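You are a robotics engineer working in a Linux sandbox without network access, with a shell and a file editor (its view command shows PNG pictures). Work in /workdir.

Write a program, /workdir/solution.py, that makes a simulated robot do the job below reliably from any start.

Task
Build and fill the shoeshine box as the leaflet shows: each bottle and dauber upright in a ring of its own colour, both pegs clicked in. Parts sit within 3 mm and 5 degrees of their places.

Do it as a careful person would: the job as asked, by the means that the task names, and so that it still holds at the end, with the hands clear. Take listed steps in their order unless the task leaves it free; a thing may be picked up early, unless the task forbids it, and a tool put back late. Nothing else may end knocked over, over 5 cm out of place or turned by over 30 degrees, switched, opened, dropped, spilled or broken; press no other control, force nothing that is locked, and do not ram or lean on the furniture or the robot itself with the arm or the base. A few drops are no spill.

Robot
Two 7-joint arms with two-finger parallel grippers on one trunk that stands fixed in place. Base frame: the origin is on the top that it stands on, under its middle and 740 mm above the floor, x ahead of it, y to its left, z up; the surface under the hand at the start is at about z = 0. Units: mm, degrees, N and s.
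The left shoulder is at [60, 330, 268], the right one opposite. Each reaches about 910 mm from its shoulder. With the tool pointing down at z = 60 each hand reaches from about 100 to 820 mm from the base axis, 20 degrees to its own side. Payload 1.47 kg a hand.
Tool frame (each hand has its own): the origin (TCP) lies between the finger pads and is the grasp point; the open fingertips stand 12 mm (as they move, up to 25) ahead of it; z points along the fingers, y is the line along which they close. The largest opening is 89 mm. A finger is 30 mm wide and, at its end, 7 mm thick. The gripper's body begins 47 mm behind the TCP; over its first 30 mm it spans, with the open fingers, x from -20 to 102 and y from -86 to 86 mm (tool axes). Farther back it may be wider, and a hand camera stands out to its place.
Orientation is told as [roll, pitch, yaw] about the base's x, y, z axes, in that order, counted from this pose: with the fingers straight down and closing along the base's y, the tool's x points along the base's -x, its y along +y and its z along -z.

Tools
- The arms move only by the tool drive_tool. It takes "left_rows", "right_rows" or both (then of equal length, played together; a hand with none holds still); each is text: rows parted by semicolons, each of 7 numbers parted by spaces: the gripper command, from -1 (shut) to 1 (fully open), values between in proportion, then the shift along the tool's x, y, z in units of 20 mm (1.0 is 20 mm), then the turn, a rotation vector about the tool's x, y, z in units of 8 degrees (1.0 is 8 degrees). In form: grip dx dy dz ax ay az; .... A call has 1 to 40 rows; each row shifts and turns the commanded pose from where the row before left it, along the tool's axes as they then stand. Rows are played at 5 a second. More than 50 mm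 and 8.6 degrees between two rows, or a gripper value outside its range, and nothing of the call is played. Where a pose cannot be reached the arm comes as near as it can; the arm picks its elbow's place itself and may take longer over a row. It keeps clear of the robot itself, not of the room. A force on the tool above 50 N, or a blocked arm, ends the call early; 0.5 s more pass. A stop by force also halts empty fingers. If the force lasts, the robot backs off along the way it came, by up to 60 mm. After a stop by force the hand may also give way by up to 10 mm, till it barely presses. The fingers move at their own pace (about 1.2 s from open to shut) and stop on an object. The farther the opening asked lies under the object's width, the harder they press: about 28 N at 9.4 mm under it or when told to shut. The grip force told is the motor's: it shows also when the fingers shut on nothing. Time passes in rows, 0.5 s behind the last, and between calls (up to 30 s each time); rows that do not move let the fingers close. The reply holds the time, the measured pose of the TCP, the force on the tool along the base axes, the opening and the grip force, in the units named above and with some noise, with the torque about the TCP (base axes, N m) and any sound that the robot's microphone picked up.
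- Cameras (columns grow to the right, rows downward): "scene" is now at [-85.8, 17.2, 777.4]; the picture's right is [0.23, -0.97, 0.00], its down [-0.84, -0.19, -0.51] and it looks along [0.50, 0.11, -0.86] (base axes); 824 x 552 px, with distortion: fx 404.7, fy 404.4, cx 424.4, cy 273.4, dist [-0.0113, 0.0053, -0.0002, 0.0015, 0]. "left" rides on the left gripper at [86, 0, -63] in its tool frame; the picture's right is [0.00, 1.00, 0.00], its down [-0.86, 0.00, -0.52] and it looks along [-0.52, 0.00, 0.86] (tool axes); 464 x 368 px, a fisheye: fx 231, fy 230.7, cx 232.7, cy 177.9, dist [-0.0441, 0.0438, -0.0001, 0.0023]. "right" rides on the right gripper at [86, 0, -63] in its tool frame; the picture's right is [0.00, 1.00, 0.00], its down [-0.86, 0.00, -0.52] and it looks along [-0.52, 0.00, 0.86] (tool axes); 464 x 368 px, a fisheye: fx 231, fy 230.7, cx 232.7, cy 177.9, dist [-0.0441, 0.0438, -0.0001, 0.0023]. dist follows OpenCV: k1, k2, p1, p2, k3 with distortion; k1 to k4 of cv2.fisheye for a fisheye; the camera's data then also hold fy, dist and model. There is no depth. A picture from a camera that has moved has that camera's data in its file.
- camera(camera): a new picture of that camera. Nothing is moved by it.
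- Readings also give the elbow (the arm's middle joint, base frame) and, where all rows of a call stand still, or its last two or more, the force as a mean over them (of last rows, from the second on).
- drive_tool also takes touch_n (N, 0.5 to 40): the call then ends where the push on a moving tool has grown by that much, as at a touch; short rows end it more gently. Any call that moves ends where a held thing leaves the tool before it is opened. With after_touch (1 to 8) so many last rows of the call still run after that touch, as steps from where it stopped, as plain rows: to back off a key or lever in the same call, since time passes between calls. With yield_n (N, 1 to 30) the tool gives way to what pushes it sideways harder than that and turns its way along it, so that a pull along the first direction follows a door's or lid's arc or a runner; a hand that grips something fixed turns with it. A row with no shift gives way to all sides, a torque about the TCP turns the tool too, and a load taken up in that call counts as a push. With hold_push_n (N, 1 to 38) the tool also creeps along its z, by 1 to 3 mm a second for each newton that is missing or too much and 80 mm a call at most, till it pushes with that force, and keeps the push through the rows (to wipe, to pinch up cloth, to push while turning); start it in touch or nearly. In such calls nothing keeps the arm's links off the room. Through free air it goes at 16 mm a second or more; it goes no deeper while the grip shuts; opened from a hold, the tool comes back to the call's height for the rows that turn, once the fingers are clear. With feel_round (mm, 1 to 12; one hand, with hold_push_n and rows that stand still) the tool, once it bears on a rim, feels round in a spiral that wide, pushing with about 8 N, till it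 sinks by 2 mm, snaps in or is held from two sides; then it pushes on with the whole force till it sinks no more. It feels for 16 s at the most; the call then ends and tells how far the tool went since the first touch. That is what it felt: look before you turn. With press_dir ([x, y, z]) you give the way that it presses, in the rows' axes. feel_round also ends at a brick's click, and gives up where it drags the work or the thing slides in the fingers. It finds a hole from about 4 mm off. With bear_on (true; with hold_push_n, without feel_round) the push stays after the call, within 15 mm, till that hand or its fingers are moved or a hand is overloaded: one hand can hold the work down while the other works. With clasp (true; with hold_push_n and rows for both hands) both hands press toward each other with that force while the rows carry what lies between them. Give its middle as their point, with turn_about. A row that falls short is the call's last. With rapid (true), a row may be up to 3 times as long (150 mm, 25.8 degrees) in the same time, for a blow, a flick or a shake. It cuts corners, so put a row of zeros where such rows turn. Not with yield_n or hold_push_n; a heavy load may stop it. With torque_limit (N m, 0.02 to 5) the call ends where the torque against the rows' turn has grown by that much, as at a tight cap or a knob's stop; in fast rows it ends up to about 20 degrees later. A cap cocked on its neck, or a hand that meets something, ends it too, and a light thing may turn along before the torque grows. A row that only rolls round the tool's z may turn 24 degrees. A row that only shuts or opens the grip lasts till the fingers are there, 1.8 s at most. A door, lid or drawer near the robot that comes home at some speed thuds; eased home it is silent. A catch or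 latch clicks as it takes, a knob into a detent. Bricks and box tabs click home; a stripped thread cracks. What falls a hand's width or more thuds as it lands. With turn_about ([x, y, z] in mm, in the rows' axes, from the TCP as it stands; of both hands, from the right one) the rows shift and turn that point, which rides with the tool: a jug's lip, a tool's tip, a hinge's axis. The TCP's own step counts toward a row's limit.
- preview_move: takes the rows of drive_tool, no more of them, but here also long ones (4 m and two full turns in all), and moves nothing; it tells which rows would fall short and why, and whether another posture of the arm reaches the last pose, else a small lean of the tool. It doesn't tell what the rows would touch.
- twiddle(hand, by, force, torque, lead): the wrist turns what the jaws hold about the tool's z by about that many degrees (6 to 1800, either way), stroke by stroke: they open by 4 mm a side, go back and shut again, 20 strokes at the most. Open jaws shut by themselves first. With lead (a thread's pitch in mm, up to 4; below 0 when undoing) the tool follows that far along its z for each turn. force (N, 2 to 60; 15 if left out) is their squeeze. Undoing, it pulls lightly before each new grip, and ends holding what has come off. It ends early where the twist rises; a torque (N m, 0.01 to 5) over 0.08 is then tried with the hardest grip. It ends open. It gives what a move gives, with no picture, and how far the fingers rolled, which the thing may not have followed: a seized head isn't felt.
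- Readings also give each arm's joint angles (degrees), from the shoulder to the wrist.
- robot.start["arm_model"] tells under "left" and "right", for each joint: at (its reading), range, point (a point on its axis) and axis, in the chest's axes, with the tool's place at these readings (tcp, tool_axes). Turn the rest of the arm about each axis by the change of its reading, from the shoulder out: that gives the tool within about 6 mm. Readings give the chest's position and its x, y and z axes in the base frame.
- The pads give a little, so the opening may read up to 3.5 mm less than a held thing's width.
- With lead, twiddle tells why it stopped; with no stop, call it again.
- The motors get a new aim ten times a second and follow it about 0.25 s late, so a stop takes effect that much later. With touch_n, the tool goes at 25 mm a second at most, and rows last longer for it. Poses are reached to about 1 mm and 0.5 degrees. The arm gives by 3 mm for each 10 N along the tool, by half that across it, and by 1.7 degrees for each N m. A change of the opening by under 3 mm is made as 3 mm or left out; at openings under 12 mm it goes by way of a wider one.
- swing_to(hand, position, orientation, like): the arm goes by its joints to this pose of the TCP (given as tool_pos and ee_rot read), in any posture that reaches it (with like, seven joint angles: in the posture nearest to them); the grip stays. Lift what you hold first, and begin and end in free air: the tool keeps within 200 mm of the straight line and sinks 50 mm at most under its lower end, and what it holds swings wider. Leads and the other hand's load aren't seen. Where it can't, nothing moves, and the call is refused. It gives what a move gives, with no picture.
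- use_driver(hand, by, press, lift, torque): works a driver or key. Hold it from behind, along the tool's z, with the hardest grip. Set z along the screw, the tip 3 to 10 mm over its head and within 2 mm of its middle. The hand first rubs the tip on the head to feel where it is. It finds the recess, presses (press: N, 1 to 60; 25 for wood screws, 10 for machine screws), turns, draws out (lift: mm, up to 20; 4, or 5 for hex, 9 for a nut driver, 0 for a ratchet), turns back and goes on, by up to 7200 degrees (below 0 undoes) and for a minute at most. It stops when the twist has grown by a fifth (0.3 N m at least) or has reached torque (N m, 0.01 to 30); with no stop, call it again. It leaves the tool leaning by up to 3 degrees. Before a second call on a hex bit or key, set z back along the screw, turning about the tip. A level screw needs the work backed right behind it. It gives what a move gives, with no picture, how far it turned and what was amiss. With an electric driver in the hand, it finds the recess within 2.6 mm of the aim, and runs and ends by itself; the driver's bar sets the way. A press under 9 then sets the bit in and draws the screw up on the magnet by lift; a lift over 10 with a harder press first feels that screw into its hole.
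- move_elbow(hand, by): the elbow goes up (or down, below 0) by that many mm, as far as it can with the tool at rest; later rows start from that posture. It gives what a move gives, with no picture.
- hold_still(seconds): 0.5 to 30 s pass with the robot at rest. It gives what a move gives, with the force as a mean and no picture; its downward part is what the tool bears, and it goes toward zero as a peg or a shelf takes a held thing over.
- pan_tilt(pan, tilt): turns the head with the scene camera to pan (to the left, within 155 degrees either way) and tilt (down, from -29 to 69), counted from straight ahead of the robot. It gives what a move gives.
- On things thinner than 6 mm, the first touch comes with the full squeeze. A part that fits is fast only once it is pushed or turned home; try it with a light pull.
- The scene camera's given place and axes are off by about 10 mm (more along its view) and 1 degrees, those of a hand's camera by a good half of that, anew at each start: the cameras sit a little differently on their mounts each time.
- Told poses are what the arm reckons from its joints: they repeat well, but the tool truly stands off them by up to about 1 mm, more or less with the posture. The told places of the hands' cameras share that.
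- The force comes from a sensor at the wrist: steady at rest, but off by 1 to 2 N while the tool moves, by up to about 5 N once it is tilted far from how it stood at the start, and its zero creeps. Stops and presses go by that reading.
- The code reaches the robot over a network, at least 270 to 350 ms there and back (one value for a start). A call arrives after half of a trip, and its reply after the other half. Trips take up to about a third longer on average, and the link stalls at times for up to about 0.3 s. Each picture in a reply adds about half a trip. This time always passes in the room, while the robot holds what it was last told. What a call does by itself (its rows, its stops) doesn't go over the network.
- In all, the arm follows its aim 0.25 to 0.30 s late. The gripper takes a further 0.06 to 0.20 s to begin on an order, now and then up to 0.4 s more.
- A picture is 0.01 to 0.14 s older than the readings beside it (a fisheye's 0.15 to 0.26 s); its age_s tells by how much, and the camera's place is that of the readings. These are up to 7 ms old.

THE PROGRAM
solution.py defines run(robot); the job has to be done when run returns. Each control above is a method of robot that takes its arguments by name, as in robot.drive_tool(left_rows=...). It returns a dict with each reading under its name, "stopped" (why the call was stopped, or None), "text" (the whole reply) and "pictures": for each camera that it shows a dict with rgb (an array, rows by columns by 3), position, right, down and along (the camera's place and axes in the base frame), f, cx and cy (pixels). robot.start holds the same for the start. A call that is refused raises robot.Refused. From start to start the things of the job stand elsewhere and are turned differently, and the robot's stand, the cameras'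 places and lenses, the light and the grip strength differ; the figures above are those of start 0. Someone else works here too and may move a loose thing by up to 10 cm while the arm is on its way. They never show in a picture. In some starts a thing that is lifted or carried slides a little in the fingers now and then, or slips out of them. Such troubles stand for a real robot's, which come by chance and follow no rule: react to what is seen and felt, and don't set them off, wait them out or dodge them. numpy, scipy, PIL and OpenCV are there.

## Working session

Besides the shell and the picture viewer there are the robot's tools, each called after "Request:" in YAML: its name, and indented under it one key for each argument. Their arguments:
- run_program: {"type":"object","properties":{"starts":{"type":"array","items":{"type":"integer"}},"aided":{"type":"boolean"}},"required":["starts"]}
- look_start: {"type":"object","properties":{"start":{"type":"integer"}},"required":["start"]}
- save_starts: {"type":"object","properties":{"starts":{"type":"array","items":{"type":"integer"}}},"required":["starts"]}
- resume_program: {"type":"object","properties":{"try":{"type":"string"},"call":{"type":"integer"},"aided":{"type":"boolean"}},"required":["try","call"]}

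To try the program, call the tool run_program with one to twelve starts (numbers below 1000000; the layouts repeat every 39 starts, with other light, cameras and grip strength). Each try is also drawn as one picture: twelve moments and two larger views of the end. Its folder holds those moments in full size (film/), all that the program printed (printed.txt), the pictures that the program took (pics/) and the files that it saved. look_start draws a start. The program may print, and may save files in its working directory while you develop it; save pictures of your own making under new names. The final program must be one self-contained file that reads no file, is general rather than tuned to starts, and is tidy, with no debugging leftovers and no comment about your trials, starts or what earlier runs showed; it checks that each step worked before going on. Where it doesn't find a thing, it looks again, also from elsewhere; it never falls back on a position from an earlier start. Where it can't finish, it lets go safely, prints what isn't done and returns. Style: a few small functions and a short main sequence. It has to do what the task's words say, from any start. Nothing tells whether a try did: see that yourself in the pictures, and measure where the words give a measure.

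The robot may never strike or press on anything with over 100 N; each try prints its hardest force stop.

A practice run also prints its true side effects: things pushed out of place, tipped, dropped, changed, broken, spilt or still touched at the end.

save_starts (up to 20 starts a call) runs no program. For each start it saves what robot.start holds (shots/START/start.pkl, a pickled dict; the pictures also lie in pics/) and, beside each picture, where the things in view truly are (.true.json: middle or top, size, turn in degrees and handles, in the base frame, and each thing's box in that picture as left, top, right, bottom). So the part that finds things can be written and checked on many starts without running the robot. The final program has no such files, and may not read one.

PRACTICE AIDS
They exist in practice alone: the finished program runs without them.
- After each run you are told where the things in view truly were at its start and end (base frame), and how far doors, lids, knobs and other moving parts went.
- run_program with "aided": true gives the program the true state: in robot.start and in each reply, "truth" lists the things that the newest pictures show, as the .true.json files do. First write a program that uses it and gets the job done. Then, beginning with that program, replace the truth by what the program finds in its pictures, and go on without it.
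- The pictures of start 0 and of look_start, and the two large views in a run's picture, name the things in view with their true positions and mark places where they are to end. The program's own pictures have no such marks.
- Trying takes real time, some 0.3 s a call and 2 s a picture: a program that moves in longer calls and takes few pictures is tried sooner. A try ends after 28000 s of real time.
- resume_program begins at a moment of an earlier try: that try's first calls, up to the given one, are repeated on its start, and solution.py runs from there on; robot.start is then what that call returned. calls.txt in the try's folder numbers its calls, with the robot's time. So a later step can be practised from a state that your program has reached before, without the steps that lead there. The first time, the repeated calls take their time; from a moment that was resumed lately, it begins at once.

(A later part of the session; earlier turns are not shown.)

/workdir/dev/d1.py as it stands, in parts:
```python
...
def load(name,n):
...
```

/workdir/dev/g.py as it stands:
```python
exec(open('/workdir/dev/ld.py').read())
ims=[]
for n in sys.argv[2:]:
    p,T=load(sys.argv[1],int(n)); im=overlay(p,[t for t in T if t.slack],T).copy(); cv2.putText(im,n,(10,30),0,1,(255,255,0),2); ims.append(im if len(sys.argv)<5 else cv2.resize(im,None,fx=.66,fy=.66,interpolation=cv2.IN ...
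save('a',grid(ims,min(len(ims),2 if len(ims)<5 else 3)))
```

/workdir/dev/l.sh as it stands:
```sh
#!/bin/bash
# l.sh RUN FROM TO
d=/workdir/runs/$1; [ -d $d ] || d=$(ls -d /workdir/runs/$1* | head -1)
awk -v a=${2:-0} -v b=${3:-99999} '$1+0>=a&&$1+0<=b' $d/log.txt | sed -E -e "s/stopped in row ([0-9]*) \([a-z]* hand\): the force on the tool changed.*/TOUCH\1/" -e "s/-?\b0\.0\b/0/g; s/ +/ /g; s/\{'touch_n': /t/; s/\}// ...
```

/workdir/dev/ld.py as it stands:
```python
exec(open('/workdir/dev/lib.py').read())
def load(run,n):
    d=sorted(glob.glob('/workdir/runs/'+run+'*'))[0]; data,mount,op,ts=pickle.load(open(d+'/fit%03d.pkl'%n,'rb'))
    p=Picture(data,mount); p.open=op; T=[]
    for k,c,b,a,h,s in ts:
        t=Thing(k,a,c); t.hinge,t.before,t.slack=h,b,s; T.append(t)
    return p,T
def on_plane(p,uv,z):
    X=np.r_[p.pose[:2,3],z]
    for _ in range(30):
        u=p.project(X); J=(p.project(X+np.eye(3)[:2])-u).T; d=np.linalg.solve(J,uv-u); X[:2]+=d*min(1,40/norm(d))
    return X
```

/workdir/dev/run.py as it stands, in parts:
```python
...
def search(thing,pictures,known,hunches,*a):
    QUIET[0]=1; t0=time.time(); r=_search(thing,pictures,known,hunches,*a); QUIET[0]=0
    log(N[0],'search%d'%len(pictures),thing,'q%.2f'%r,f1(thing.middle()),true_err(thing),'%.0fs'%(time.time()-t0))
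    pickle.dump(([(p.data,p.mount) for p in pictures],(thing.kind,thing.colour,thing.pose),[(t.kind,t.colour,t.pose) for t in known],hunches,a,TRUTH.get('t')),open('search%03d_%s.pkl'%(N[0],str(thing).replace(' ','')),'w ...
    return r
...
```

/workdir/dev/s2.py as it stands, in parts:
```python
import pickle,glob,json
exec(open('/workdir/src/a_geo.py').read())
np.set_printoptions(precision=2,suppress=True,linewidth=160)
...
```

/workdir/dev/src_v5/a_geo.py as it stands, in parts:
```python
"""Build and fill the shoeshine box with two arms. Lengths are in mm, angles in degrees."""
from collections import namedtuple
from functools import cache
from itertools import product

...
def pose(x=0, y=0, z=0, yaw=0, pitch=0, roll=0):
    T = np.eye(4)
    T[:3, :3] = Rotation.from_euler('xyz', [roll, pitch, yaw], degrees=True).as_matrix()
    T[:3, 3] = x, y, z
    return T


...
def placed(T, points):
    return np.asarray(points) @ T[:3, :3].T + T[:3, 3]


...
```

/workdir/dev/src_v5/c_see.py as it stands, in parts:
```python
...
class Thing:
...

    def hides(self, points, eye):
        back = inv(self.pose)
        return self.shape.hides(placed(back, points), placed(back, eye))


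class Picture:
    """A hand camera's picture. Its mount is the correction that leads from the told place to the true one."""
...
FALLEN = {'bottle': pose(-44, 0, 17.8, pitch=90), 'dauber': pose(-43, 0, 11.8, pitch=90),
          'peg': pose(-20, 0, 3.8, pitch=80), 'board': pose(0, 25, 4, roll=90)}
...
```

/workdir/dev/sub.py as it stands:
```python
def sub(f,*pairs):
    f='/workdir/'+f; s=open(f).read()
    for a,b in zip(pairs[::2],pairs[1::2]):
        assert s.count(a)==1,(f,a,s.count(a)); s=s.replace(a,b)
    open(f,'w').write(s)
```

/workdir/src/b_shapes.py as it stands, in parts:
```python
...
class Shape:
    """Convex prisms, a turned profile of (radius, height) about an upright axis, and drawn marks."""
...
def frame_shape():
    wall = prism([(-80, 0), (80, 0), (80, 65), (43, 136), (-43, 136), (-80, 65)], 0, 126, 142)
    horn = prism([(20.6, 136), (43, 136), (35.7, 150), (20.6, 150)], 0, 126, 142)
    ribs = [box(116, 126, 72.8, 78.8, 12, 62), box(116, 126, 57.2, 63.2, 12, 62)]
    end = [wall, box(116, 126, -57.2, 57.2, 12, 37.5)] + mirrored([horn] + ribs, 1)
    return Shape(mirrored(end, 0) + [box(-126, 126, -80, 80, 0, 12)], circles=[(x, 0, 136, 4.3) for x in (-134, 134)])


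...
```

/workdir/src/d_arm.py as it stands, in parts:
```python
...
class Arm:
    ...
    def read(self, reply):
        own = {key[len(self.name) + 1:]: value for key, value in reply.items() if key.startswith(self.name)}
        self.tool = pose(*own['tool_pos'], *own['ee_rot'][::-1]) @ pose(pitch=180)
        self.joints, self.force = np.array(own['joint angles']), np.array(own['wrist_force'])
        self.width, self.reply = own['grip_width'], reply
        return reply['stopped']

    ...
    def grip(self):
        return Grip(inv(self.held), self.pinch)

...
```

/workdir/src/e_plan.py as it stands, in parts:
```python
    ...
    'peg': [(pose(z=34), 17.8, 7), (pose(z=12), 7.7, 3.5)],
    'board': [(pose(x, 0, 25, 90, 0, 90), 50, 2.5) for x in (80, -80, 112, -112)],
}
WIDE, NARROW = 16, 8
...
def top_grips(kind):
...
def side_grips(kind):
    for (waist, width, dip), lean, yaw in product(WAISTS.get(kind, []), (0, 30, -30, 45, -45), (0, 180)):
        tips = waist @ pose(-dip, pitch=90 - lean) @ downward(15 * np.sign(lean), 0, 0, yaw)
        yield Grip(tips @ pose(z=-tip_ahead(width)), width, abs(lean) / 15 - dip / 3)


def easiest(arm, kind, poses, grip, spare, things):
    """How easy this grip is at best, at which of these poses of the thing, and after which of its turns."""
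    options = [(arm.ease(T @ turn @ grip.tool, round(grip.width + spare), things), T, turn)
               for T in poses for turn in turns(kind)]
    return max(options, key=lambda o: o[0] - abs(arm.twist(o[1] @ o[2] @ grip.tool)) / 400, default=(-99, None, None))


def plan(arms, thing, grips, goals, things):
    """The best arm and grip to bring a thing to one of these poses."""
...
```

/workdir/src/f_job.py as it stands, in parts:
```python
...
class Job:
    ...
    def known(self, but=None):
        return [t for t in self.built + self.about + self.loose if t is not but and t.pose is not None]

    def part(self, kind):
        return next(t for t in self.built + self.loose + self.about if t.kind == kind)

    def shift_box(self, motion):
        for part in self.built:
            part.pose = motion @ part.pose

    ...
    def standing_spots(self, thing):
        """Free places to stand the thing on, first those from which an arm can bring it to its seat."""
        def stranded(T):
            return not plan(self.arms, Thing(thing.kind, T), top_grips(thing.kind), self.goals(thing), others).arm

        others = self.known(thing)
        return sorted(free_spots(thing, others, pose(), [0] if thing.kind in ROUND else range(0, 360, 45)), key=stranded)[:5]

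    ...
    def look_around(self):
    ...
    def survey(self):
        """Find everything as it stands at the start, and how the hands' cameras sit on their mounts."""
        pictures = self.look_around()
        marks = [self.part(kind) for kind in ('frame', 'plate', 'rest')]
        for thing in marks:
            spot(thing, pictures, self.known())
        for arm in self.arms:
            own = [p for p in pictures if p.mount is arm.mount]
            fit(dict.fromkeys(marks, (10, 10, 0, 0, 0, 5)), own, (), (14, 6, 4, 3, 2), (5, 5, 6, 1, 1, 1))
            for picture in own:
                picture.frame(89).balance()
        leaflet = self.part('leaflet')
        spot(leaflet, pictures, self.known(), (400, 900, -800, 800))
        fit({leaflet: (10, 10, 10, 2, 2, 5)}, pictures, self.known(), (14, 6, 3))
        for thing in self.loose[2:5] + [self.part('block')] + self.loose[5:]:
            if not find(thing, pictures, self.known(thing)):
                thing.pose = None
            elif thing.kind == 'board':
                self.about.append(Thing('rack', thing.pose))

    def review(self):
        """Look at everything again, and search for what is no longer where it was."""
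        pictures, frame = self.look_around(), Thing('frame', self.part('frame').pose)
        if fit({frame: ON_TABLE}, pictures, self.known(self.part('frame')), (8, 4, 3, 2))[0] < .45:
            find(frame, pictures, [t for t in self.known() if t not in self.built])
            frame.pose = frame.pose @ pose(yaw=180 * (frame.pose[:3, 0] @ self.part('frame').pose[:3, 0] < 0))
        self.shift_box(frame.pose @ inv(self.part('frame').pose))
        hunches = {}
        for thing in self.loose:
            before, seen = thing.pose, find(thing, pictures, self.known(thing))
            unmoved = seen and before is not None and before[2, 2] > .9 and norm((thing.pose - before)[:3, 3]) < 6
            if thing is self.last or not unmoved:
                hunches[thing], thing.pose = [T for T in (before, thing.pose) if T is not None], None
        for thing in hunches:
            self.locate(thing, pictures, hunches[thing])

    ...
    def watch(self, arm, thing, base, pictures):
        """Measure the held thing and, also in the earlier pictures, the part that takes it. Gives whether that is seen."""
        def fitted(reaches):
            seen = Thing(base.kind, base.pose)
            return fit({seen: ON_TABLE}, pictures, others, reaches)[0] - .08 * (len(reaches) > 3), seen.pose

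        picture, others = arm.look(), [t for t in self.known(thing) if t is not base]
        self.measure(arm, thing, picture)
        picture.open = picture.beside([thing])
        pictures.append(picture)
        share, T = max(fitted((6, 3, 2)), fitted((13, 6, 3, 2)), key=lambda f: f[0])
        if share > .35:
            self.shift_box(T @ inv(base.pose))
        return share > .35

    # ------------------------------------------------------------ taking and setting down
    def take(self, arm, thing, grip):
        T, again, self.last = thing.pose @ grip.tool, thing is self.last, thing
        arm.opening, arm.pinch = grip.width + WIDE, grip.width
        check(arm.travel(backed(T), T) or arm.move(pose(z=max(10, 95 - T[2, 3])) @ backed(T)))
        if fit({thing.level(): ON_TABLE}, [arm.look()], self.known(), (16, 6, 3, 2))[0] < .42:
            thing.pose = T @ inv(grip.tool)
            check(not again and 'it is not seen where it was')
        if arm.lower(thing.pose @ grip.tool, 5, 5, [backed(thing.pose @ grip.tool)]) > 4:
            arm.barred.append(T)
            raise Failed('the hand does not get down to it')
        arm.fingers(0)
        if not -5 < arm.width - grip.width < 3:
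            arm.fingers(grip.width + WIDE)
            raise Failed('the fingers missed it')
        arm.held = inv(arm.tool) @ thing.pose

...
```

```bash
cd /workdir; for s in 129 146 161 164; do echo "=== $s"; grep -v '^   ' runs/038_start$s/log.txt | grep -v 'search12\|^DROPS\|survey\|^END' | cut -c1-130 ; done
```

```text
=== 129
mounts [2.0 6.0 0.3 -0.2 0.4 0.2] [-2.1 2.1 -13.9 -0.1 0.0 0.1]
47 take right board [240.0 -341.6 58.6] twist94 lean-30 w8
59 DROPPED board [243.0 -330.7 242.7] [0.8 3.1]
60 review
123 search3 board q1.63 [219.5 -334.8 26.5]  err[-1.5 -0.8 2.5] tilt79/90 9s
123 take right board [189.7 -402.6 58.6] twist119 lean-30 w8
132 set_down right board
140 NEWPLACE side board [229.0, 0.0, 25.0] [0.0, 50.0] -90.0 tools [289.2 709.8 360.1] [229.1 -63.5 97.1]
142 take right board [230.0 -30.0 48.0] twist30 lean-0 w8
151 put right board
164 insert True [0.7 -0.1 3.5 0.2 0.3 -0.1]
166 press board 
173 take right board [214.6 -217.2 50.5] twist-137 lean-44 w50
182 take FAILED the fingers missed it
183 review
246 search3 board q2.28 [182.2 -321.7 23.0]  err[-0.8 -0.7 -1.0] tilt88/90 5s
246 take right board [231.9 -261.1 48.3] twist27 lean30 w50
255 hand_over right board
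262 take left board [390.0 16.3 226.3] twist44 lean0 w8
271 take FAILED the fingers missed it
271 hand_over FAILED the fingers missed it
276 set_down right board
283 NEWPLACE side board [228.0, -62.0, 32.0] [0.0, 64.0] 91.0 tools [289.9 710.1 360.2] [230.1 -138.1 290.8]
284 NEWPLACE side board [230.0, -60.0, 4.0] [0.0, 8.0] 91.0 tools [289.9 710.1 360.2] [229.5 -137.7 75.2]
286 review
351 search3 board q2.20 [228.9 -59.6 5.4]  err[-1.1 0.4 1.4] tilt88/90 5s
351 take right board [231.0 -171.5 26.3] twist48 lean0 w50
359 hand_over right board
366 take left board [360.0 16.3 226.3] twist46 lean-0 w8
382 NEWPLACE side board [376.0, -37.0, 45.0] [0.0, 90.0] 2.0 tools [361.2 15.0 234.2] [290.2 -710.2 360.6]
384 DROPPED board [368.2 26.6 234.0] [1.6 3.1]
385 review
446 search3 board q1.91 [377.0 -37.6 45.1]  err[1.0 -0.6 0.1] tilt87/92 5s
451 take left board [277.5 -40.1 100.4] twist-118 lean-19 w50
460 hand_over left board
467 take right board [390.0 -16.3 226.3] twist-44 lean0 w8
482 put right board
489 put FAILED the box is not seen
489 set_down right board
497 NEWPLACE side board [231.0, -179.0, 25.0] [0.0, 51.0] 180.0 tools [290.9 709.4 360.4] [229.5 -179.3 93.0]
499 review
562 search3 board q2.23 [231.5 -179.7 25.2]  err[0.5 -0.7 0.2] -0.3 6s
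562 take right board [231.5 -179.6 48.2] twist-42 lean-0 w8
571 put right board
585 insert True [-0.8 -3.0 0.7 -0.3 0.1 0.0]
587 press board 
=== 146
mounts [2.4 1.7 -6.1 0.1 -0.4 0.1] [-2.1 -3.8 -0.6 0.1 0.3 -0.2]
46 take right board [239.6 -288.3 58.6] twist-103 lean-30 w8
58 DROPPED board [240.5 -283.0 280.7] [0.3 1.0]
58 review
121 search3 board q2.08 [241.8 -298.0 24.1]  err[0.8 0.0 0.1] tilt90/90 12s
121 take right board [189.8 -259.9 56.1] twist-118 lean-15 w8
130 put right board
146 insert None [-0.8 -0.4 16.1 0.1 -0.0 0.3]
161 insert True [0.2 -0.2 4.0 -0.4 0.7 -0.1]
163 press board 
177 take left board [240.7 -219.5 49.1] twist-18 lean-30 w50
186 hand_over left board
193 take right board [390.0 -16.3 226.3] twist-44 lean0 w8
209 NEWPLACE side board [381.0, 34.0, 15.0] [0.0, 29.0] -1.0 tools [288.7 711.1 360.1] [389.4 -16.0 261.6]
211 DROPPED board [367.6 -12.3 261.6] [-5.6 0.7]
212 review
273 search3 board q2.33 [382.7 33.8 15.4]  err[1.7 -0.2 0.4] tilt90/89 7s
273 take left board [310.7 35.4 45.9] twist48 lean50 w50
281 hand_over left board
287 take right board [482.1 -19.5 229.5] twist-14 lean21 w8
301 put right board
301 put FAILED out of reach
301 set_down right board
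309 NEWPLACE side board [471.0, -1.0, 27.0] [0.0, 54.0] -90.0 tools [288.8 710.2 360.4] [470.6 -92.9 97.5]
316 take left board [470.0 -0.0 48.0] twist-51 lean-0 w8
324 put left board
338 insert True [0.1 -2.9 5.0 -0.4 0.4 -0.0]
340 press board 
=== 161
mounts [6.8 -5.6 0.1 -0.4 0.4 0.4] [-2.9 -4.4 0.9 0.4 0.4 -0.4]
46 take right board [289.5 -440.1 54.0] twist-64 lean-0 w8
55 NEWPLACE side board [325.0, -438.0, 25.0] [-1.0, 51.0] -94.0 tools [290.4 710.5 360.1] [290.0 -440.6 53.3]
59 DROPPED board [287.2 -410.8 289.8] [-0.7 7.5]
59 review
122 search3 board q1.49 [240.1 -439.3 31.1]  err[0.1 0.7 0.1] 0.1 12s
143 search3 board q0.81 [245.5 -435.8 59.2]  err[5.5 4.2 28.2] -0.7 5s
164 search3 board q0.86 [259.3 -435.9 23.2]  err[19.3 4.1 -7.8] 0.1 5s
183 search3 board q1.28 [349.2 -459.8 30.7]  err[24.2 -21.8 5.7] tilt42/32 12s
183 take right board [239.8 -441.4 58.7] twist122 lean-30 w8
191 put right board
205 insert True [-0.9 0.4 9.5 -0.3 0.0 0.1]
207 press board 
214 take right board [376.5 -351.3 48.6] twist-67 lean-19 w50
222 take FAILED the fingers missed it
223 review
283 search3 bar q1.85 [338.8 -482.3 19.3]  err[-0.2 -0.3 0.3] 0.5 4s
301 search3 board q1.48 [307.0 -438.5 30.3]  err[-8.0 -0.5 5.3] tilt34/12 6s
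301 drag board
310 NEWPLACE side board [306.0, -450.0, 25.0] [0.0, 50.0] -90.0 tools [288.9 710.1 359.6] [307.2 -438.6 74.1]
312 drag FAILED it had to be drawn clear first
313 review
375 search3 board q0.86 [303.2 -449.4 25.9]  err[-2.8 0.6 0.9] tilt7/13 5s
395 search3 board q1.07 [259.7 -475.8 15.6]  err[-46.3 -25.8 -9.4] tilt88/13 5s
415 search3 board q1.06 [299.0 -450.3 25.4]  err[-7.0 -0.3 0.4] tilt2/13 6s
415 take right board [299.9 -450.4 48.3] twist-63 lean0 w8
428 DROPPED board [304.2 -433.8 265.3] [-0.6 4.3]
429 review
490 search3 board q1.51 [303.8 -449.1 26.1]  err[-0.2 -0.1 0.1] tilt85/86 5s
490 take right board [306.3 -561.0 46.9] twist-45 lean-0 w50
499 hand_over right board
505 take left board [390.0 16.3 226.3] twist44 lean-0 w8
520 put left board
534 insert True [-2.3 -0.2 2.2 -0.4 -0.3 0.1]
536 press board 
=== 164
mounts [2.3 -2.4 0.2 0.6 0.2 0.2] [0.5 2.4 7.6 -0.5 0.2 0.1]
46 take right board [289.5 -340.5 54.0] twist-87 lean-0 w8
58 DROPPED board [287.5 -323.3 231.4] [-0.7 4.2]
59 review
121 search3 board q1.88 [302.3 -342.9 27.6]  err[-0.7 -0.9 1.6] tilt87/88 8s
121 take right board [239.7 -342.5 58.6] twist94 lean-30 w8
130 put right board
144 insert True [0.8 -0.2 11.0 0.4 0.1 -0.2]
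146 press board 
155 take right board [333.1 -235.7 50.4] twist-126 lean1 w50
163 hand_over right board
169 take left board [390.3 17.7 227.7] twist33 lean11 w8
186 NEWPLACE side board [396.0, 66.0, 4.0] [0.0, 8.0] -18.0 tools [390.2 19.7 290.0] [289.6 -710.0 359.7]
186 NEWPLACE cream dauber [324.0, 190.0, 12.0] [-2.0, 26.0] -34.0 tools [390.2 19.7 290.0] [289.6 -710.0 359.7]
187 NEWPLACE cream dauber [305.0, 203.0, 12.0] [-2.0, 26.0] 144.0 tools [375.5 16.7 290.1] [289.6 -710.0 359.7]
188 DROPPED board [375.6 16.6 290.1] [-3.8 -0.7]
188 review
249 search3 board q2.59 [396.0 65.1 4.6]  err[0.0 -0.9 0.6] tilt90/90 6s
267 search3 brown dauber q1.23 [305.1 202.3 12.9]  err[0.1 -0.7 0.9] tilt90/90 4s
267 take left board [319.8 89.4 25.3] twist25 lean0 w50
276 hand_over left board
282 take right board [390.0 -16.3 226.3] twist-44 lean0 w8
296 put right board
309 insert True [0.4 0.4 3.1 0.6 -0.2 0.0]
311 press board 
```

```bash
cd /workdir; W=130 dev/l.sh 038_start129 173 182 | grep -v lower; W=130 dev/l.sh 038_start129 252 284| grep -v lower;  W=130 dev/l.sh 038_start129 458 489| grep -v lower; echo; W=130 dev/l.sh 038_start146 136 161| grep -v lower | tail -22
```

```text
173 take right board [214.6 -217.2 50.5] twist-137 lean-44 w50
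 179 fit1 board [0.2 0.7 -0.7 0 0 -0.1] q0.85 err[-1.3 -0.1 1.7] tilt79/90
 180 r t5 [215.4 -215.3 50.7] F [0.7 -0.1 0.7] M [0.1, 0.08, -0.05] w 65.6 
 181 fingers 0 -> 0 
 182 fingers 66 -> 66.4 
182 take FAILED the fingers missed it
 253 fit1 board [-0.1 -1.1 -0.1 0 0 -0.1] q0.90 err[-0.9 -1.8 -1.1] tilt88/90
 254 r t5 [231.1 -262.5 48.7] F [0.3 0.1 0.4] M [0.05, 0.03, 0] w 66.0 
 255 fingers 0 -> 50.0 
255 hand_over right board
 261 fit1 board [-0.1 1.8 -0.1 -0.2 0.4 -1.0] q0.14 err[-20.3 -35.7 35.6] tilt135/48
 261 fit1 board [0 -1.1 0.1 0.2 -0.1 -1.1] q0.06 err[-17.8 -27.0 31.0] tilt135/48
 261 fit1 board [-0.1 -5.4 0 0.4 0.1 2.0] q0.17 err[-21.4 -35.2 50.5] tilt135/48
 261 fit1 board [0 -0.3 0.1 0.1 -0.1 -0.3] q0.02 err[-14.0 -20.4 24.6] tilt135/48
 261 fit1 board [0 -4.2 0.1 0.3 0.1 2.9] q0.23 err[-21.0 -42.2 57.5] tilt135/48
 261 fit1 board [0 0.2 0 0.1 0 0.1] q0.01 err[-8.9 -14.2 18.6] tilt135/48
 261 fit1 board [0 -3.6 0.1 0.2 0 3.2] q0.13 err[-19.3 -49.5 64.2] tilt134/48
 261 fit1 board [0 -0.7 0 -0.1 -0.1 0.6] q0.11 err[-20.3 -27.2 33.4] tilt135/48
 261 fit1 board [0 0 0 0 0.1 0.2] q0.05 err[-17.8 -21.0 25.7] tilt135/48
 261 fit1 board [0.1 -2.2 0.1 0.2 0 2.0] q0.15 err[-21.3 -31.9 42.5] tilt135/48
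 261 fit1 board [0 -1.0 -0.2 0.2 0.1 -0.6] q0.05 err[-14.0 -14.5 19.3] tilt135/48
 261 fit1 board [-0.1 -4.0 0.1 0.4 0.1 3.9] q0.15 err[-21.1 -35.8 52.5] tilt134/48
 261 fit1 board [0 -0.4 0 0.1 0 -0.4] q0.03 err[-9.0 -8.6 13.0] tilt135/48
 261 fit1 board [-0.1 -3.7 0 0.2 0 3.0] q0.17 err[-19.5 -44.0 58.5] tilt134/48
262 take left board [390.0 16.3 226.3] twist44 lean0 w8
 268 fit1 board [-0.6 13.7 -0.5 0 0 -2.7] q0.17 err[-20.6 -20.3 37.5] tilt45/48
 269 l t5 [389.5 15.4 225.9] F [0 0.4 0.4] M [0.01, 0.02, 0.02] w 24.0 
 270 fingers 0 -> 0 
 271 fingers 24 -> 24.0 
271 take FAILED the fingers missed it
271 hand_over FAILED the fingers missed it
276 set_down right board
 282 fit1 board [-0.1 0.8 -0.1 -0.1 -0.6 0.4] q0.11 err[0.3 25.0 56.9] tilt90/91
 282 fit1 board [0 0.1 0 -0.1 0 0.1] q0.02 err[0.7 22.3 46.4] tilt90/91
 282 fit1 board [0 -0.5 0 0 0 -1.1] q0.09 err[-0.2 25.9 66.0] tilt90/91
 282 fit1 board [0 0.7 0 -0.1 0 0.6] q0.02 err[0.6 18.6 37.2] tilt90/91
 282 fit1 board [-0.1 0.2 -0.1 0 0.2 -0.4] q0.11 err[-0.1 25.7 75.9] tilt90/91
 282 fit1 board [0 -0.2 -0.1 0.2 0 -0.1] q0.02 err[0.8 13.5 28.5] tilt90/91
 282 fit1 board [0 1.3 -0.1 -0.1 0 0.1] q0.10 err[-0.6 23.9 85.8] tilt90/91
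 282 fit1 board [-0.1 -0.2 0.1 0.1 0 -0.3] q0.03 err[0.5 24.9 48.0] tilt90/91
 282 fit1 board [0.1 -1.8 0.3 0.1 -0.2 -1.3] q0.04 err[0.9 22.3 38.4] tilt90/91
 282 fit1 board [0.1 1.7 0 -0.1 0 -0.7] q0.09 err[-2.0 25.8 58.0] tilt90/91
 282 fit1 board [0 -0.1 -0.1 0 0 0.1] q0.01 err[0.8 18.5 29.2] tilt90/91
 282 fit1 board [0 2.1 0 -0.1 0 0.2] q0.06 err[-1.3 25.5 68.0] tilt90/91
 282 fit1 board [0 0.4 -0.3 -0.3 0.2 0.4] q0.11 err[0.6 13.5 20.5] tilt90/91
 282 fit1 board [-0.1 3.4 0 -0.2 0 -1.5] q0.10 err[-4.6 23.9 77.8] tilt90/91
283 NEWPLACE side board [228.0, -62.0, 32.0] [0, 64.0] 91.0 tools [289.9 710.1 360.2] [230.1 -138.1 290.8]
284 NEWPLACE side board [230.0, -60.0, 4.0] [0, 8.0] 91.0 tools [289.9 710.1 360.2] [229.5 -137.7 75.2]
 284 r t3 [230.9 -137.9 29.8] F [0.1 0.4 0.7] M [-0.05, -0.04, 0.07] w 50.0 TOUCH24
 458 fit1 board [-1.1 1.7 -1.2 0 0 0.1] q0.97 err[-0.1 1.1 -1.1] tilt87/92
 459 l t5 [276.7 -38.8 99.1] F [-0.2 0.1 0.6] M [0, -0.04, 0.03] w 66.0 
 460 fingers 0 -> 50.0 
460 hand_over left board
 466 fit1 board [0.3 -0.2 0.4 0 0.2 0.2] q0.89 err[-1.7 -0.9 -1.0] tilt135/44
467 take right board [390.0 -16.3 226.3] twist-44 lean0 w8
 473 fit1 board [-0.1 1.5 0 0 0 0] q0.96 err[-2.1 0.5 -1.0] tilt45/44
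 474 r t5 [390.1 -14.9 225.8] F [-0.1 1.0 -0.6] M [-0.06, -0.01, 0.02] w 23.6 
 475 fingers 0 -> 8.0 
 476 fingers 66 -> 66.0 
482 put right board
 487 fit1 board [0 0.5 0 0 0 0.3] q0.97 err[1.3 -2.3 -1.0] -0.1
 487 fit1 frame [-0.6 -0.2 -0.2 0 0 0] q0.38 err[0.4 -0.5 -0.3] 0.4
 487 fit1 frame [-0.6 -0.2 -0.2 0 0 0] q0.38 err[0.4 -0.5 -0.3] 0.4
 488 r t5 [400.2 32.8 206.1] F [0.2 0.1 -0.7] M [-0.02, 0.05, 0.04] w 8.0 
 489 fit1 board [0 0.3 0 0 0 -0.1] q0.97 err[1.8 -2.4 -0.9] -0.1
 489 fit2 frame [0.1 -0.4 0.2 0 0 -0.2] q0.34 err[0.8 -0.3 -0.1] 0.2
 489 fit2 frame [0.1 -0.4 0.2 0 0 -0.2] q0.34 err[0.8 -0.3 -0.1] 0.2
489 put FAILED the box is not seen
489 set_down right board

 139 fit2 frame [-0.2 0.1 0.1 0 0 0.1] q0.73 err[-0.5 0.3 0.7] 0.3
 140 r t5 [210.4 6.1 125.6] F [0.3 0.3 -0.2] M [-0.06, 0.06, -0.01] w 8.0 
 141 r {'hold_push_n': 4 [201.2 4.6 113.5] F [1.6 0.1 1.3] M [-0.04, -0.01, -0.08] w 8.0 
 143 r t4 [207.9 5.5 111.2] F [1.3 0.6 -0.3] M [-0.06, -0.03, -0.01] w 8.0 TOUCH3
 144 r {'hold_push_n': 4 [208.0 6.0 110.3] F [3.0 -0.1 2.8] M [-0.16, -0.11, 0.05] w 8.0 
 145 r {'hold_push_n': 5 [208.0 5.7 102.2] F [2.6 -0.6 1.6] M [0.09, -0.09, 0.02] w 8.0 
 146 r {'hold_push_n': 8 [207.9 6.0 78.8] F [0.3 3.3 1.2] M [0, 0.05, -0.02] w 8.0 
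146 insert None [-0.8 -0.4 16.1 0.1 0 0.3]
 154 fit1 board [0 0 0.1 0 -0.1 0] q0.68 err[-0.4 0.2 4.5] -0.2
 154 fit1 frame [-0.1 1.2 0.2 0 0 0.2] q0.75 err[-0.4 0.5 0.9] 0.1
 154 fit1 frame [-0.1 1.2 0.2 0 0 0.2] q0.75 err[-0.4 0.5 0.9] 0.1
 155 r t5 [247.3 10.3 207.5] F [0.4 0.1 -0.5] M [-0.04, 0.05, 0.01] w 8.0 
 156 fit1 board [0 -0.2 0.1 0 -0.1 -0.1] q0.47 err[-0.4 0.3 4.3] 0.3
 156 fit2 frame [-0.1 0 -0.1 0 0 0] q0.74 err[-0.4 0.3 0.9] 0.1
 156 fit2 frame [-0.1 0 -0.1 0 0 0] q0.74 err[-0.4 0.3 0.9] 0.1
 157 r t5 [208.9 4.9 125.6] F [0 1.0 -0.3] M [-0.01, 0.08, -0.03] w 8.0 
 158 r {'hold_push_n': 4 [199.9 3.7 112.9] F [2.7 0.3 2.1] M [-0.07, -0.08, 0.02] w 8.0 
 160 r t4 [207.6 3.3 67.0] F [-0.4 0.1 1.0] M [0.2, 0.07, 0.24] w 8.0 TOUCH18
 161 fit1 board [0 0.2 0.1 0 -0.1 -0.3] q0.77 err[0.2 0.2 4.1] 0.1
 161 fit1 frame [0 -0.2 0.2 0 0 0.2] q0.72 err[-0.3 0 1.0] 0.2
 161 fit1 frame [0 -0.2 0.2 0 0 0.2] q0.73 err[-0.3 0 1.0] 0.2
161 insert True [0.2 -0.2 4.0 -0.4 0.7 -0.1]
```

```bash
cd /workdir; python3 dev/g.py 038_start129 487 489; grep -h 'fit[12] \(frame\|plate\|bar\) ' runs/03[45]*/log.txt runs/038*/log.txt | grep -o 'fit[12] [a-z]* \|q[0-9.]*' | paste - - | awk '{k=$1" "$2; q=substr($3,2); n[k]++; if(q<.45)a[k]++; if(q<.55)b[k]++} END{for(k in n)print k,n[k],a[k]+0,b[k]+0}'
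```

```text
fit1 plate 413 20 20
fit2 plate 167 5 5
fit1 frame 251 19 43
fit2 bar 53 0 0
fit2 frame 133 4 19
fit1 bar 195 33 38
```

View /workdir/v/a.png

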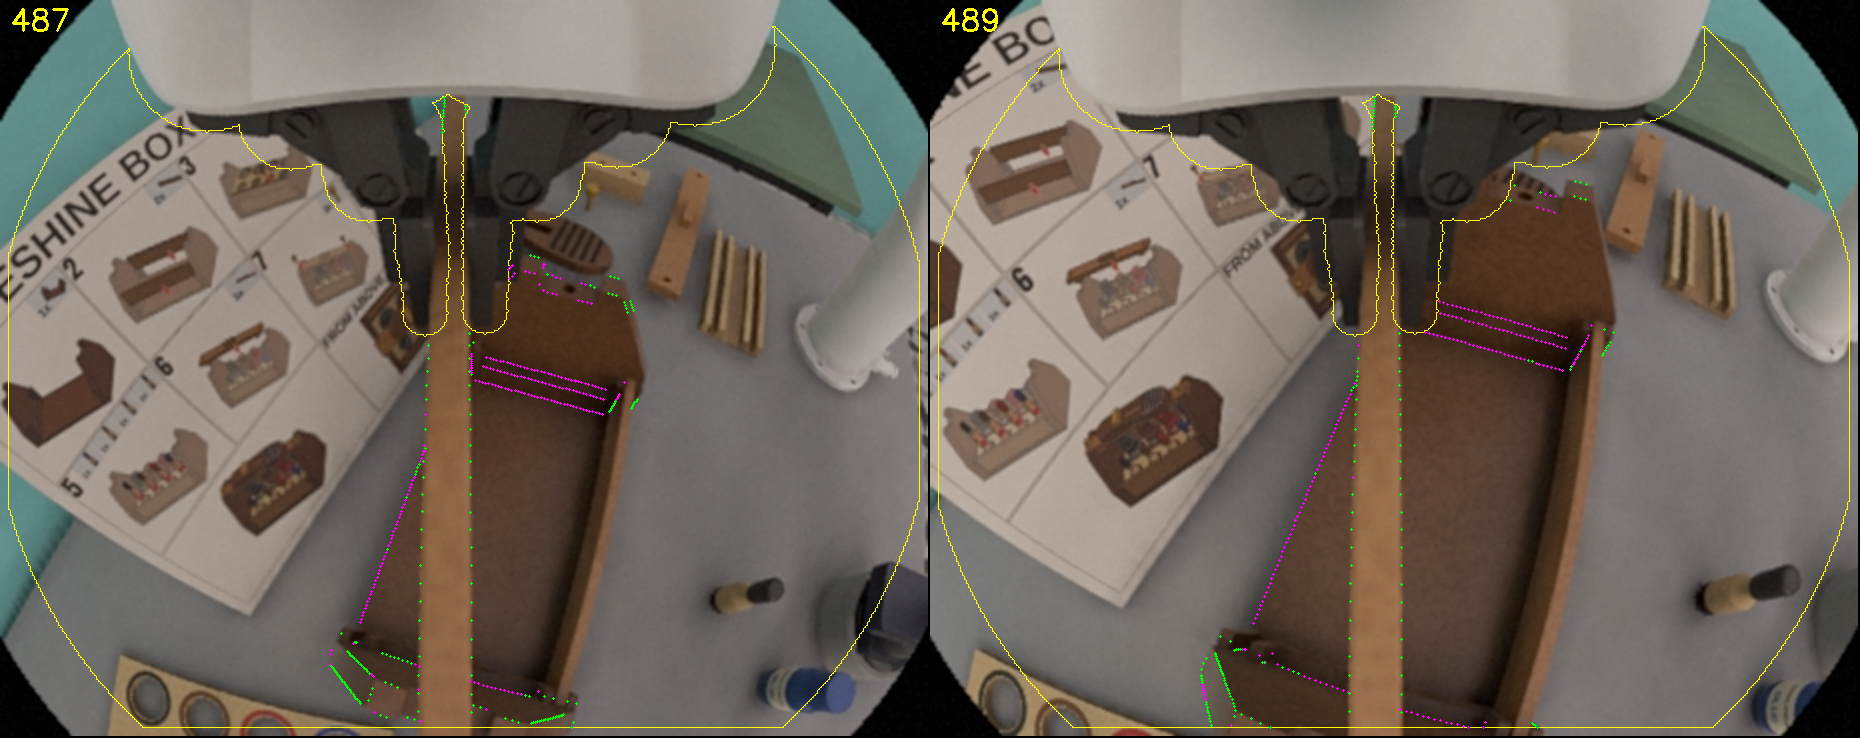

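```bash
cd /workdir; python3 - <<'E'
import re,glob,numpy as np
for f in sorted(glob.glob('/workdir/runs/03[0-8]*/log.txt')):
    last=None
    for l in open(f):
        m=re.search(r'(\d+) fit(\d) (frame|plate|bar) \[(.*?)\] q(\S+) err\[(.*?)\] (\S+)',l)
        if m and float(m.group(5))<.47 and m.group(3)=='frame' and m.group(1)!=last:
            last=m.group(1); print(f[14:-8],l.strip()[:110])
E
```

```text
030_start16 213 fit1 frame [2.8 0.3 -0.9 -0.0 -0.0 -1.5] q0.34 err[-7.7 0.1 -0.4] 2.7
030_start16 215 fit2 frame [-0.2 -1.2 -0.4 0.0 0.0 -0.8] q0.30 err[-6.5 -0.2 -0.7] 2.0
033_start50 85 fit1 frame [-0.6 -3.3 0.1 0.0 0.0 0.3] q0.41 err[-0.9 0.9 -0.1] -0.0
033_start54 78 fit2 frame [0.1 -0.1 0.1 0.0 0.0 -0.1] q0.46 err[2.4 1.1 0.4] -0.0
033_start54 84 fit1 frame [-0.0 2.8 0.2 -0.0 0.0 -0.2] q0.24 err[-2.5 0.9 0.7] -0.2
033_start61 111 fit1 frame [-0.4 -2.1 0.4 0.0 -0.0 0.1] q0.41 err[-0.2 -2.2 1.0] 0.1
034_start101 86 fit1 frame [-0.0 1.5 -0.2 -0.0 -0.0 -0.1] q0.46 err[0.5 -0.7 0.5] -0.2
034_start101 93 fit1 frame [-1.7 -1.9 0.0 -0.0 0.0 -0.2] q0.30 err[0.3 -1.7 0.3] -0.0
034_start101 191 fit1 frame [-0.6 -2.0 -0.3 0.0 -0.0 0.6] q0.44 err[-1.6 -1.1 -0.3] 0.2
034_start110 89 fit1 frame [0.2 -2.8 0.8 0.0 0.0 -0.1] q0.33 err[-0.4 0.1 0.8] -0.3
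034_start110 354 fit1 frame [1.3 2.6 0.2 0.0 0.0 0.1] q0.45 err[-1.2 1.1 -0.1] -0.3
034_start79 92 fit1 frame [-6.3 -2.6 -0.1 -0.0 0.0 0.2] q0.29 err[5.5 -0.2 -0.4] -0.1
034_start87 86 fit1 frame [1.8 -0.6 -0.5 -0.0 0.0 -0.1] q0.46 err[-0.3 -0.8 -0.3] 0.4
034_start87 122 fit1 frame [-2.3 0.1 -0.8 -0.0 -0.0 0.2] q0.43 err[-1.0 -2.0 -0.3] 0.4
034_start87 584 fit1 frame [0.8 2.2 0.3 -0.0 -0.0 -0.0] q0.40 err[0.7 -0.4 0.7] 0.3
034_start97 88 fit1 frame [-0.8 -2.9 0.3 -0.0 -0.0 0.1] q0.40 err[0.2 -2.0 0.7] -0.4
035_start126 257 fit1 frame [2.8 6.5 -0.0 -0.0 0.0 -0.4] q0.19 err[-8.0 5.1 0.7] 0.0
035_start132 156 fit1 frame [0.7 1.4 0.5 0.0 0.0 0.4] q0.29 err[-1.0 -0.7 1.0] 0.7
035_start143 154 fit1 frame [-0.2 5.6 -0.3 0.0 -0.0 -0.2] q0.39 err[-4.3 -8.2 -0.3] -0.3
038_start129 487 fit1 frame [-0.6 -0.2 -0.2 -0.0 0.0 -0.0] q0.38 err[0.4 -0.5 -0.3] 0.4
038_start129 489 fit2 frame [0.1 -0.4 0.2 -0.0 -0.0 -0.2] q0.34 err[0.8 -0.3 -0.1] 0.2
038_start129 577 fit1 frame [-0.3 -0.3 -0.1 -0.0 0.0 -0.1] q0.42 err[0.5 -0.3 -0.5] 0.3
038_start129 579 fit2 frame [0.2 -0.4 0.3 -0.0 0.0 -0.1] q0.35 err[0.9 -0.1 -0.2] 0.2
038_start129 585 fit1 frame [0.0 0.8 0.2 -0.0 0.0 -0.0] q0.29 err[-3.7 -1.0 0.0] 0.4
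038_start161 534 fit1 frame [1.3 0.1 0.1 -0.0 -0.0 -0.2] q0.40 err[-1.8 1.1 -0.0] -0.2
```

```bash
cd /workdir; cat > dev/t4.py <<'E'
exec(open('/workdir/dev/lib.py').read())
import re
base=frame_shape()
res=[]
for d in sorted(glob.glob('/workdir/runs/03[458]*')):
    done=set()
    for l in open(d+'/log.txt').readlines()[::-1]:
        m=re.search(r'(\d+) fit(\d) frame \[(.*?)\] q(\S+) err\[(.*?)\] (\S+)',l)
        if not m or m.group(1) in done: continue
        done.add(m.group(1)); data,mount,mask,T=pickle.load(open(d+'/fit%03d.pkl'%int(m.group(1)),'rb'))
        p=Picture(data,mount); p.open=mask
        F=[t for t in T if t[0]=='frame']
        last=[t for t in F][-1]; others=[Thing(k,a) for k,c,b,a,h,s in T if k!='frame' and s is None]
        P0=F[0][2]
        seats=[np.sign((inv(P0)@o.pose)[1,3]) for o in others if o.kind=='board' and abs((inv(P0)@o.pose)[:3,3]-[0,0,12]).sum()<75 and abs((inv(P0)@o.pose)[2,3]-12)<2]
        if not seats or any(o.kind=='plate' and o.pose[2,3]>20 for o in others): continue
        cand=[t[3] for t in F]; e=np.array(m.group(5).split(),float)
        q=float(m.group(4)); 
        truth=min(cand,key=lambda a:0)  # replaced below
        tr=[placed(a,[0,0,75])-e for a in cand]
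        if len(tr)>1 and norm(tr[0]-tr[1])>.7: continue
        out=[]
        for shape in (base,Shape(base.solids+[box(-125.5,125.5,68*s-4,68*s+4,12,62) for s in seats],circles=base.circles)):
            r=[]
            for reaches in ((6,3,2),(13,6,3,2)):
                t=Thing('frame',P0); t.shape=shape; r.append((fit({t:ON_TABLE},[p],others,reaches)[0]-.08*(len(reaches)>3),t.pose))
            s,A=max(r,key=lambda x:x[0]); out+=[s,*(A[:3,:3].T@(placed(A,[0,0,75])-tr[0]))[:2]]
        res.append(out)
        if min(out[0],out[3])<.45 or max(np.abs(out[1:3]).max(),np.abs(out[4:]).max())>2.5: print(d[-12:],m.group(1),np.array(out))
R=np.array(res); print(len(R),R[:,[0,3]].mean(0),np.quantile(R[:,[0,3]],.1,axis=0),np.sqrt((R[:,[1,2,4,5]]**2).mean(0)))
E
python3 dev/t4.py
```

```text
034_start101 191 [ 0.31 -0.9   1.79  0.41 -1.15  1.23]
034_start101 186 [ 0.37 -0.7   0.86  0.39 -0.76  0.75]
034_start101 93 [ 0.34 -2.45  0.2   0.47 -1.8   1.62]
034_start101 86 [ 0.39 -0.81 -0.34  0.52 -0.72 -0.15]
034_start104 665 [0.37 0.75 0.09 0.31 0.51 0.09]
034_start104 659 [0.53 0.41 0.58 0.43 0.33 0.59]
034_start104 570 [ 0.34 15.72  0.81  0.33 15.79  0.73]
034_start104 568 [ 0.42 15.9   0.94  0.4  15.89  0.91]
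034_start104 561 [ 0.35 15.78  0.72  0.34 15.74  0.62]
034_start104 559 [ 0.41 15.81  1.15  0.4  15.79  1.11]
034_start104 552 [ 0.35 15.71  0.96  0.35 15.56  0.92]
034_start104 528 [ 0.6  -0.45  3.48  0.42 -0.44  3.54]
034_start104 154 [0.46 0.81 1.43 0.37 1.34 3.57]
034_start104 144 [ 0.42  0.15 -4.16  0.34 -0.05 -5.67]
034_start110 123 [ 0.36 -0.02  1.25  0.48 -0.26  1.54]
034_start110 118 [ 0.35 -0.02  0.38  0.39  0.04  0.42]
034_start110 89 [0.61 0.12 7.34 0.42 0.22 0.82]
034_start110 83 [ 0.38 -0.05  0.04  0.55  0.03  0.36]
/034_start79 123 [0.45 0.22 1.09 0.47 0.24 0.99]
/034_start79 92 [ 0.31 -5.54 -0.19  0.39  0.19 -0.4 ]
/034_start82 127 [ 0.42 -1.28  0.11  0.54 -0.5   0.92]
/034_start82 122 [ 0.29 -0.13  0.66  0.33 -0.14  0.76]
/034_start84 126 [ 0.37  0.96 -2.59  0.49  0.47 -2.41]
/034_start84 120 [ 0.38  0.39 -1.86  0.4   0.45 -1.91]
/034_start84 83 [ 0.44 -1.04  1.66  0.52 -1.1   1.6 ]
/034_start87 122 [ 0.29 -1.67  0.27  0.4  -1.27 -0.17]
/034_start87 117 [ 0.33 -0.12 -0.32  0.43 -0.38 -0.23]
/034_start91 127 [ 0.43 -0.19  0.1   0.49  0.23 -0.49]
/034_start94 130 [ 0.35 -0.59  2.27  0.52 -0.5   1.98]
/034_start94 125 [ 0.34 -0.28  1.62  0.43 -0.23  1.91]
/034_start94 88 [0.6  2.84 0.24 0.73 2.86 0.22]
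/034_start94 86 [0.68 2.89 0.58 0.77 2.84 0.53]
/034_start97 118 [ 0.38 -2.11  1.87  0.54 -2.09  1.83]
/034_start97 112 [ 0.43 -1.63  1.56  0.47 -1.55  1.56]
/034_start97 88 [ 0.36 -0.71  2.11  0.45 -0.67  2.15]
/034_start97 81 [ 0.44 -0.2   2.16  0.57 -0.18  2.2 ]
035_start120 257 [ 0.31 -1.59 -0.66  0.52 -1.54 -0.28]
035_start120 252 [ 0.38 -0.74 -0.14  0.47 -0.74  0.08]
035_start132 372 [ 0.38 -1.6   1.65  0.42 -1.32  1.14]
035_start132 367 [ 0.45 -0.62  0.76  0.48 -0.67  0.49]
035_start132 270 [ 0.45 -0.82  2.62  0.51 -0.68  2.56]
035_start132 264 [ 0.41 -1.12 -0.26  0.56 -0.81  0.09]
035_start132 173 [ 0.43 -0.31  0.97  0.57  0.27  1.3 ]
035_start132 171 [ 0.51 -0.04  0.73  0.2   0.48  6.71]
035_start132 156 [ 0.36 -0.65 -0.83  0.5  -0.64 -0.91]
035_start132 148 [0.43 0.14 0.87 0.63 0.14 0.87]
035_start140 197 [ 0.28 -1.19  0.52  0.49 -1.29  0.65]
035_start140 191 [ 0.44 -0.23  0.07  0.46 -0.3   0.09]
035_start143 190 [ 0.45  0.3  -0.58  0.54  0.53 -0.68]
035_start143 185 [ 0.43  0.66 -0.17  0.43  0.71 -0.31]
038_start129 585 [ 0.29 -0.42  3.8   0.52 -0.09  3.62]
038_start129 579 [ 0.24 -0.12 -0.92  0.42  0.68  0.12]
038_start129 577 [ 0.35 -0.38 -0.36  0.51 -0.38  0.32]
038_start129 489 [ 0.26 -0.43 -0.88  0.47  0.46  0.09]
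038_start129 487 [ 0.33 -0.56 -0.3   0.48 -0.58  0.38]
038_start161 534 [0.36 1.28 1.68 0.45 1.28 1.65]
038_start164 303 [0.55 2.99 0.48 0.57 3.01 0.47]
038_start167 244 [ 0.44 -0.59 -0.05  0.6  -0.65 -0.23]
134 [0.51 0.55] [0.34 0.4 ] [3.22 1.3  3.18 1.34]
```

```bash
cd /workdir; grep -E '^ +(528|552|559|570|659) fit' runs/034_start104/log.txt | cut -c1-120;  grep -v '^   ' runs/034_start104/log.txt | grep -v search12 | cut -c1-120 | head -40
```

```text
   528 fit1 board [0.0 -0.0 0.0 0.0 -0.0 0.0] q0.93 err[-0.5 -1.3 -0.1] -0.3
   528 fit1 frame [-0.3 0.3 0.6 0.0 -0.0 -0.8] q0.69 err[-1.8 -3.3 1.1] -1.3
   552 fit1 plate [-0.0 0.0 0.0 0.0 0.0 0.0] q0.97 err[-0.5 -0.6 0.5] tilt12/12
   552 fit2 frame [0.5 0.0 -0.8 0.0 -0.0 0.0] q0.55 err[-14.0 7.4 -0.1] -0.3
   559 fit1 plate [-0.0 0.1 0.8 -1.4 -0.1 -0.1] q0.97 err[-0.8 -0.0 0.1] tilt11/11
   559 fit1 frame [-0.1 0.2 -0.3 0.0 0.0 0.0] q0.51 err[-14.0 7.2 -0.5] -0.2
   570 fit1 plate [0.0 -0.0 0.0 0.0 -0.0 -0.0] q0.97 err[-0.5 0.3 0.0] tilt12/12
   570 fit2 frame [0.2 -0.1 0.1 0.0 0.0 -0.0] q0.54 err[-14.1 7.6 -0.3] -0.3
   659 fit1 plate [0.0 0.0 -0.0 0.0 -0.0 0.0] q0.96 err[-0.9 -0.4 0.3] tilt12/12
   659 fit2 frame [0.1 -0.2 -0.2 0.0 -0.0 -0.0] q0.84 err[-0.6 -0.5 -0.1] -0.2
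0 survey
mounts [1.5 -3.0 4.2 -0.1 -0.1 -0.2] [0.7 2.8 -4.0 -0.0 0.2 0.0]
37 take right board [239.1 -289.3 58.6] twist-103 lean-30 w8
45 put right board
59 insert True [-0.9 -0.3 0.6 0.0 -0.1 0.3]
61 press board 
72 take left board [472.4 783.9 54.0] twist-46 lean-0 w8
81 take FAILED the fingers missed it
82 review
115 take right board [353.7 -12.6 59.6] twist105 lean-0 w8
123 put right board
137 insert None [0.9 1.9 17.5 0.1 0.3 0.2]
147 insert False [-1.0 -20.6 65.3 -2.7 -0.6 11.1]
157 insert False [1.1 32.6 85.5 -0.1 -0.7 17.8]
158 put FAILED it does not go in
159 set_down right board
167 NEWPLACE side board [160.0, 13.0, 53.0] [0.0, 107.0] -45.0 tools [289.4 709.8 359.7] [167.5 3.4 77.4]
167 set_down FAILED something is in the way
168 set_down right board
176 set_down FAILED something is in the way
177 set_down right board
185 set_down FAILED something is in the way
186 set_down right board
194 set_down FAILED something is in the way
195 set_down right board
203 set_down FAILED something is in the way
204 set_down right board
212 set_down FAILED something is in the way
213 set_down right board
221 set_down FAILED something is in the way
222 set_down right board
230 set_down FAILED something is in the way
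231 set_down right board
239 set_down FAILED something is in the way
240 set_down right board
248 set_down FAILED something is in the way
249 set_down right board
257 set_down FAILED something is in the way
258 set_down right board
266 set_down FAILED something is in the way
```

```bash
cd /workdir; cat > dev/t3.py <<'E'
exec(open('/workdir/dev/sub.py').read())
sub('src/a_geo.py',"from collections import namedtuple\n","from collections import namedtuple\nfrom copy import copy\n")
sub('src/e_plan.py',
"'board': [(pose(x, 0, 25, 90, 0, 90), 50, 2.5) for x in (80, -80, 112, -112)],","'board': [(pose(x, 0, 25, 90, 0, 90), 50, dip) for x in (45, -45, 80, -80, 112, -112) for dip in (9, 2.5)],",
"abs(lean) / 15 - dip / 3)","abs(lean) / 15 + abs(waist[0, 3]) / 50 - dip / 3)")
sub('src/f_job.py',
"            seen = Thing(base.kind, base.pose)\n","            seen = copy(base)\n",
"""        if share > .35:
            self.shift_box(T @ inv(base.pose))
        return share > .35
""","""        if share > .3:
            self.shift_box(T @ inv(base.pose))
        return share > .3
""",
"""        thing.pose = T
        self.loose.remove(thing)
""","""        if thing.kind == 'board':
            self.part('frame').join(thing, T)
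        thing.pose = T
        self.loose.remove(thing)
""",
"pictures, frame = self.look_around(), Thing('frame', self.part('frame').pose)","pictures, frame = self.look_around(), copy(self.part('frame'))")
sub('src/c_see.py',"""    def hides(self, points, eye):
        back""",'''    def join(self, part, T):
        """From now on count the edges of a part at T as this thing's own."""
        added = [placed(inv(self.pose) @ T, solid) for solid in part.shape.solids]
        self.shape = Shape(self.shape.solids + added, circles=self.shape.circles)

    def hides(self, points, eye):
        back''')
E
python3 dev/t3.py; cat > dev/t1.py <<'E'
exec(open('/workdir/dev/d1.py').read())
job=load('035_start146',218); b=[t for t in job.loose if t.kind=='board'][0]; b.pose=pose(300,-200)@FALLEN['board']; others=job.known(b)
goals=job.goals(b)+job.standing_spots(b)
for giver in job.arms[:1]:
  taker=job.arms[giver.side>0]
  for k,g in enumerate(side_grips('board')):
    if k>=20: continue
    offers = [pose(390, 0, 210, roll=45 * giver.side) @ pose(pitch=flip) @ pose(z=-25) for flip in (0, 180)]
    e,T,turn=easiest(giver,'board',offers,g,NARROW,others); P=T@turn; tool=P@g.tool
    if P[2,2]<0: P=P@pose(z=50,roll=180)
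    t=Thing('board',P); p=plan([taker],t,top_grips('board'),goals,others+[Thing('hand',tool)])
    print(giver.name,k,'e%.0f'%e,tool[:3,3].round(),'| %.0f'%p.worth,*([(P@p.grip.tool)[:3,3].round()] if p.arm else []))
f=job.part('frame'); t0=time.time(); f.join(b,job.goals(b)[0]); print(time.time()-t0,f.shape.height,len(f.shape.lines))
E
python3 dev/t1.py
```

```text
left 0 e12 [345.  10. 220.] | 10 [390. -16. 226.]
left 1 e12 [435.  10. 220.] | 10 [390. -16. 226.]
left 2 e11 [346.  13. 223.] | 12 [420. -16. 226.]
left 3 e12 [434.  13. 223.] | 12 [360. -16. 226.]
left 4 e12 [344.  13. 223.] | -1 [300. -18. 228.]
left 5 e11 [436.  13. 223.] | 9 [300. -16. 226.]
left 6 e11 [339.  13. 223.] | 12 [420. -16. 226.]
left 7 e12 [441.  13. 223.] | 12 [360. -16. 226.]
left 8 e12 [351.  13. 223.] | -1 [300. -18. 228.]
left 9 e11 [429.  13. 223.] | 5 [298. -20. 230.]
left 10 e12 [345.  15. 225.] | 14 [390. -16. 226.]
left 11 e12 [435.  15. 225.] | 14 [390. -16. 226.]
left 12 e11 [346.  18. 228.] | 12 [420. -16. 226.]
left 13 e12 [434.  18. 228.] | 12 [360. -16. 226.]
left 14 e12 [344.  18. 228.] | -4 [300. -16. 226.]
left 15 e11 [436.  18. 228.] | 9 [300. -16. 226.]
left 16 e11 [339.  17. 227.] | 12 [420. -16. 226.]
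left 17 e12 [441.  17. 227.] | 12 [360. -16. 226.]
left 18 e12 [351.  17. 227.] | -3 [300. -18. 228.]
left 19 e11 [429.  17. 227.] | 7 [300. -18. 228.]
0.08432507514953613 150.0 2342
```

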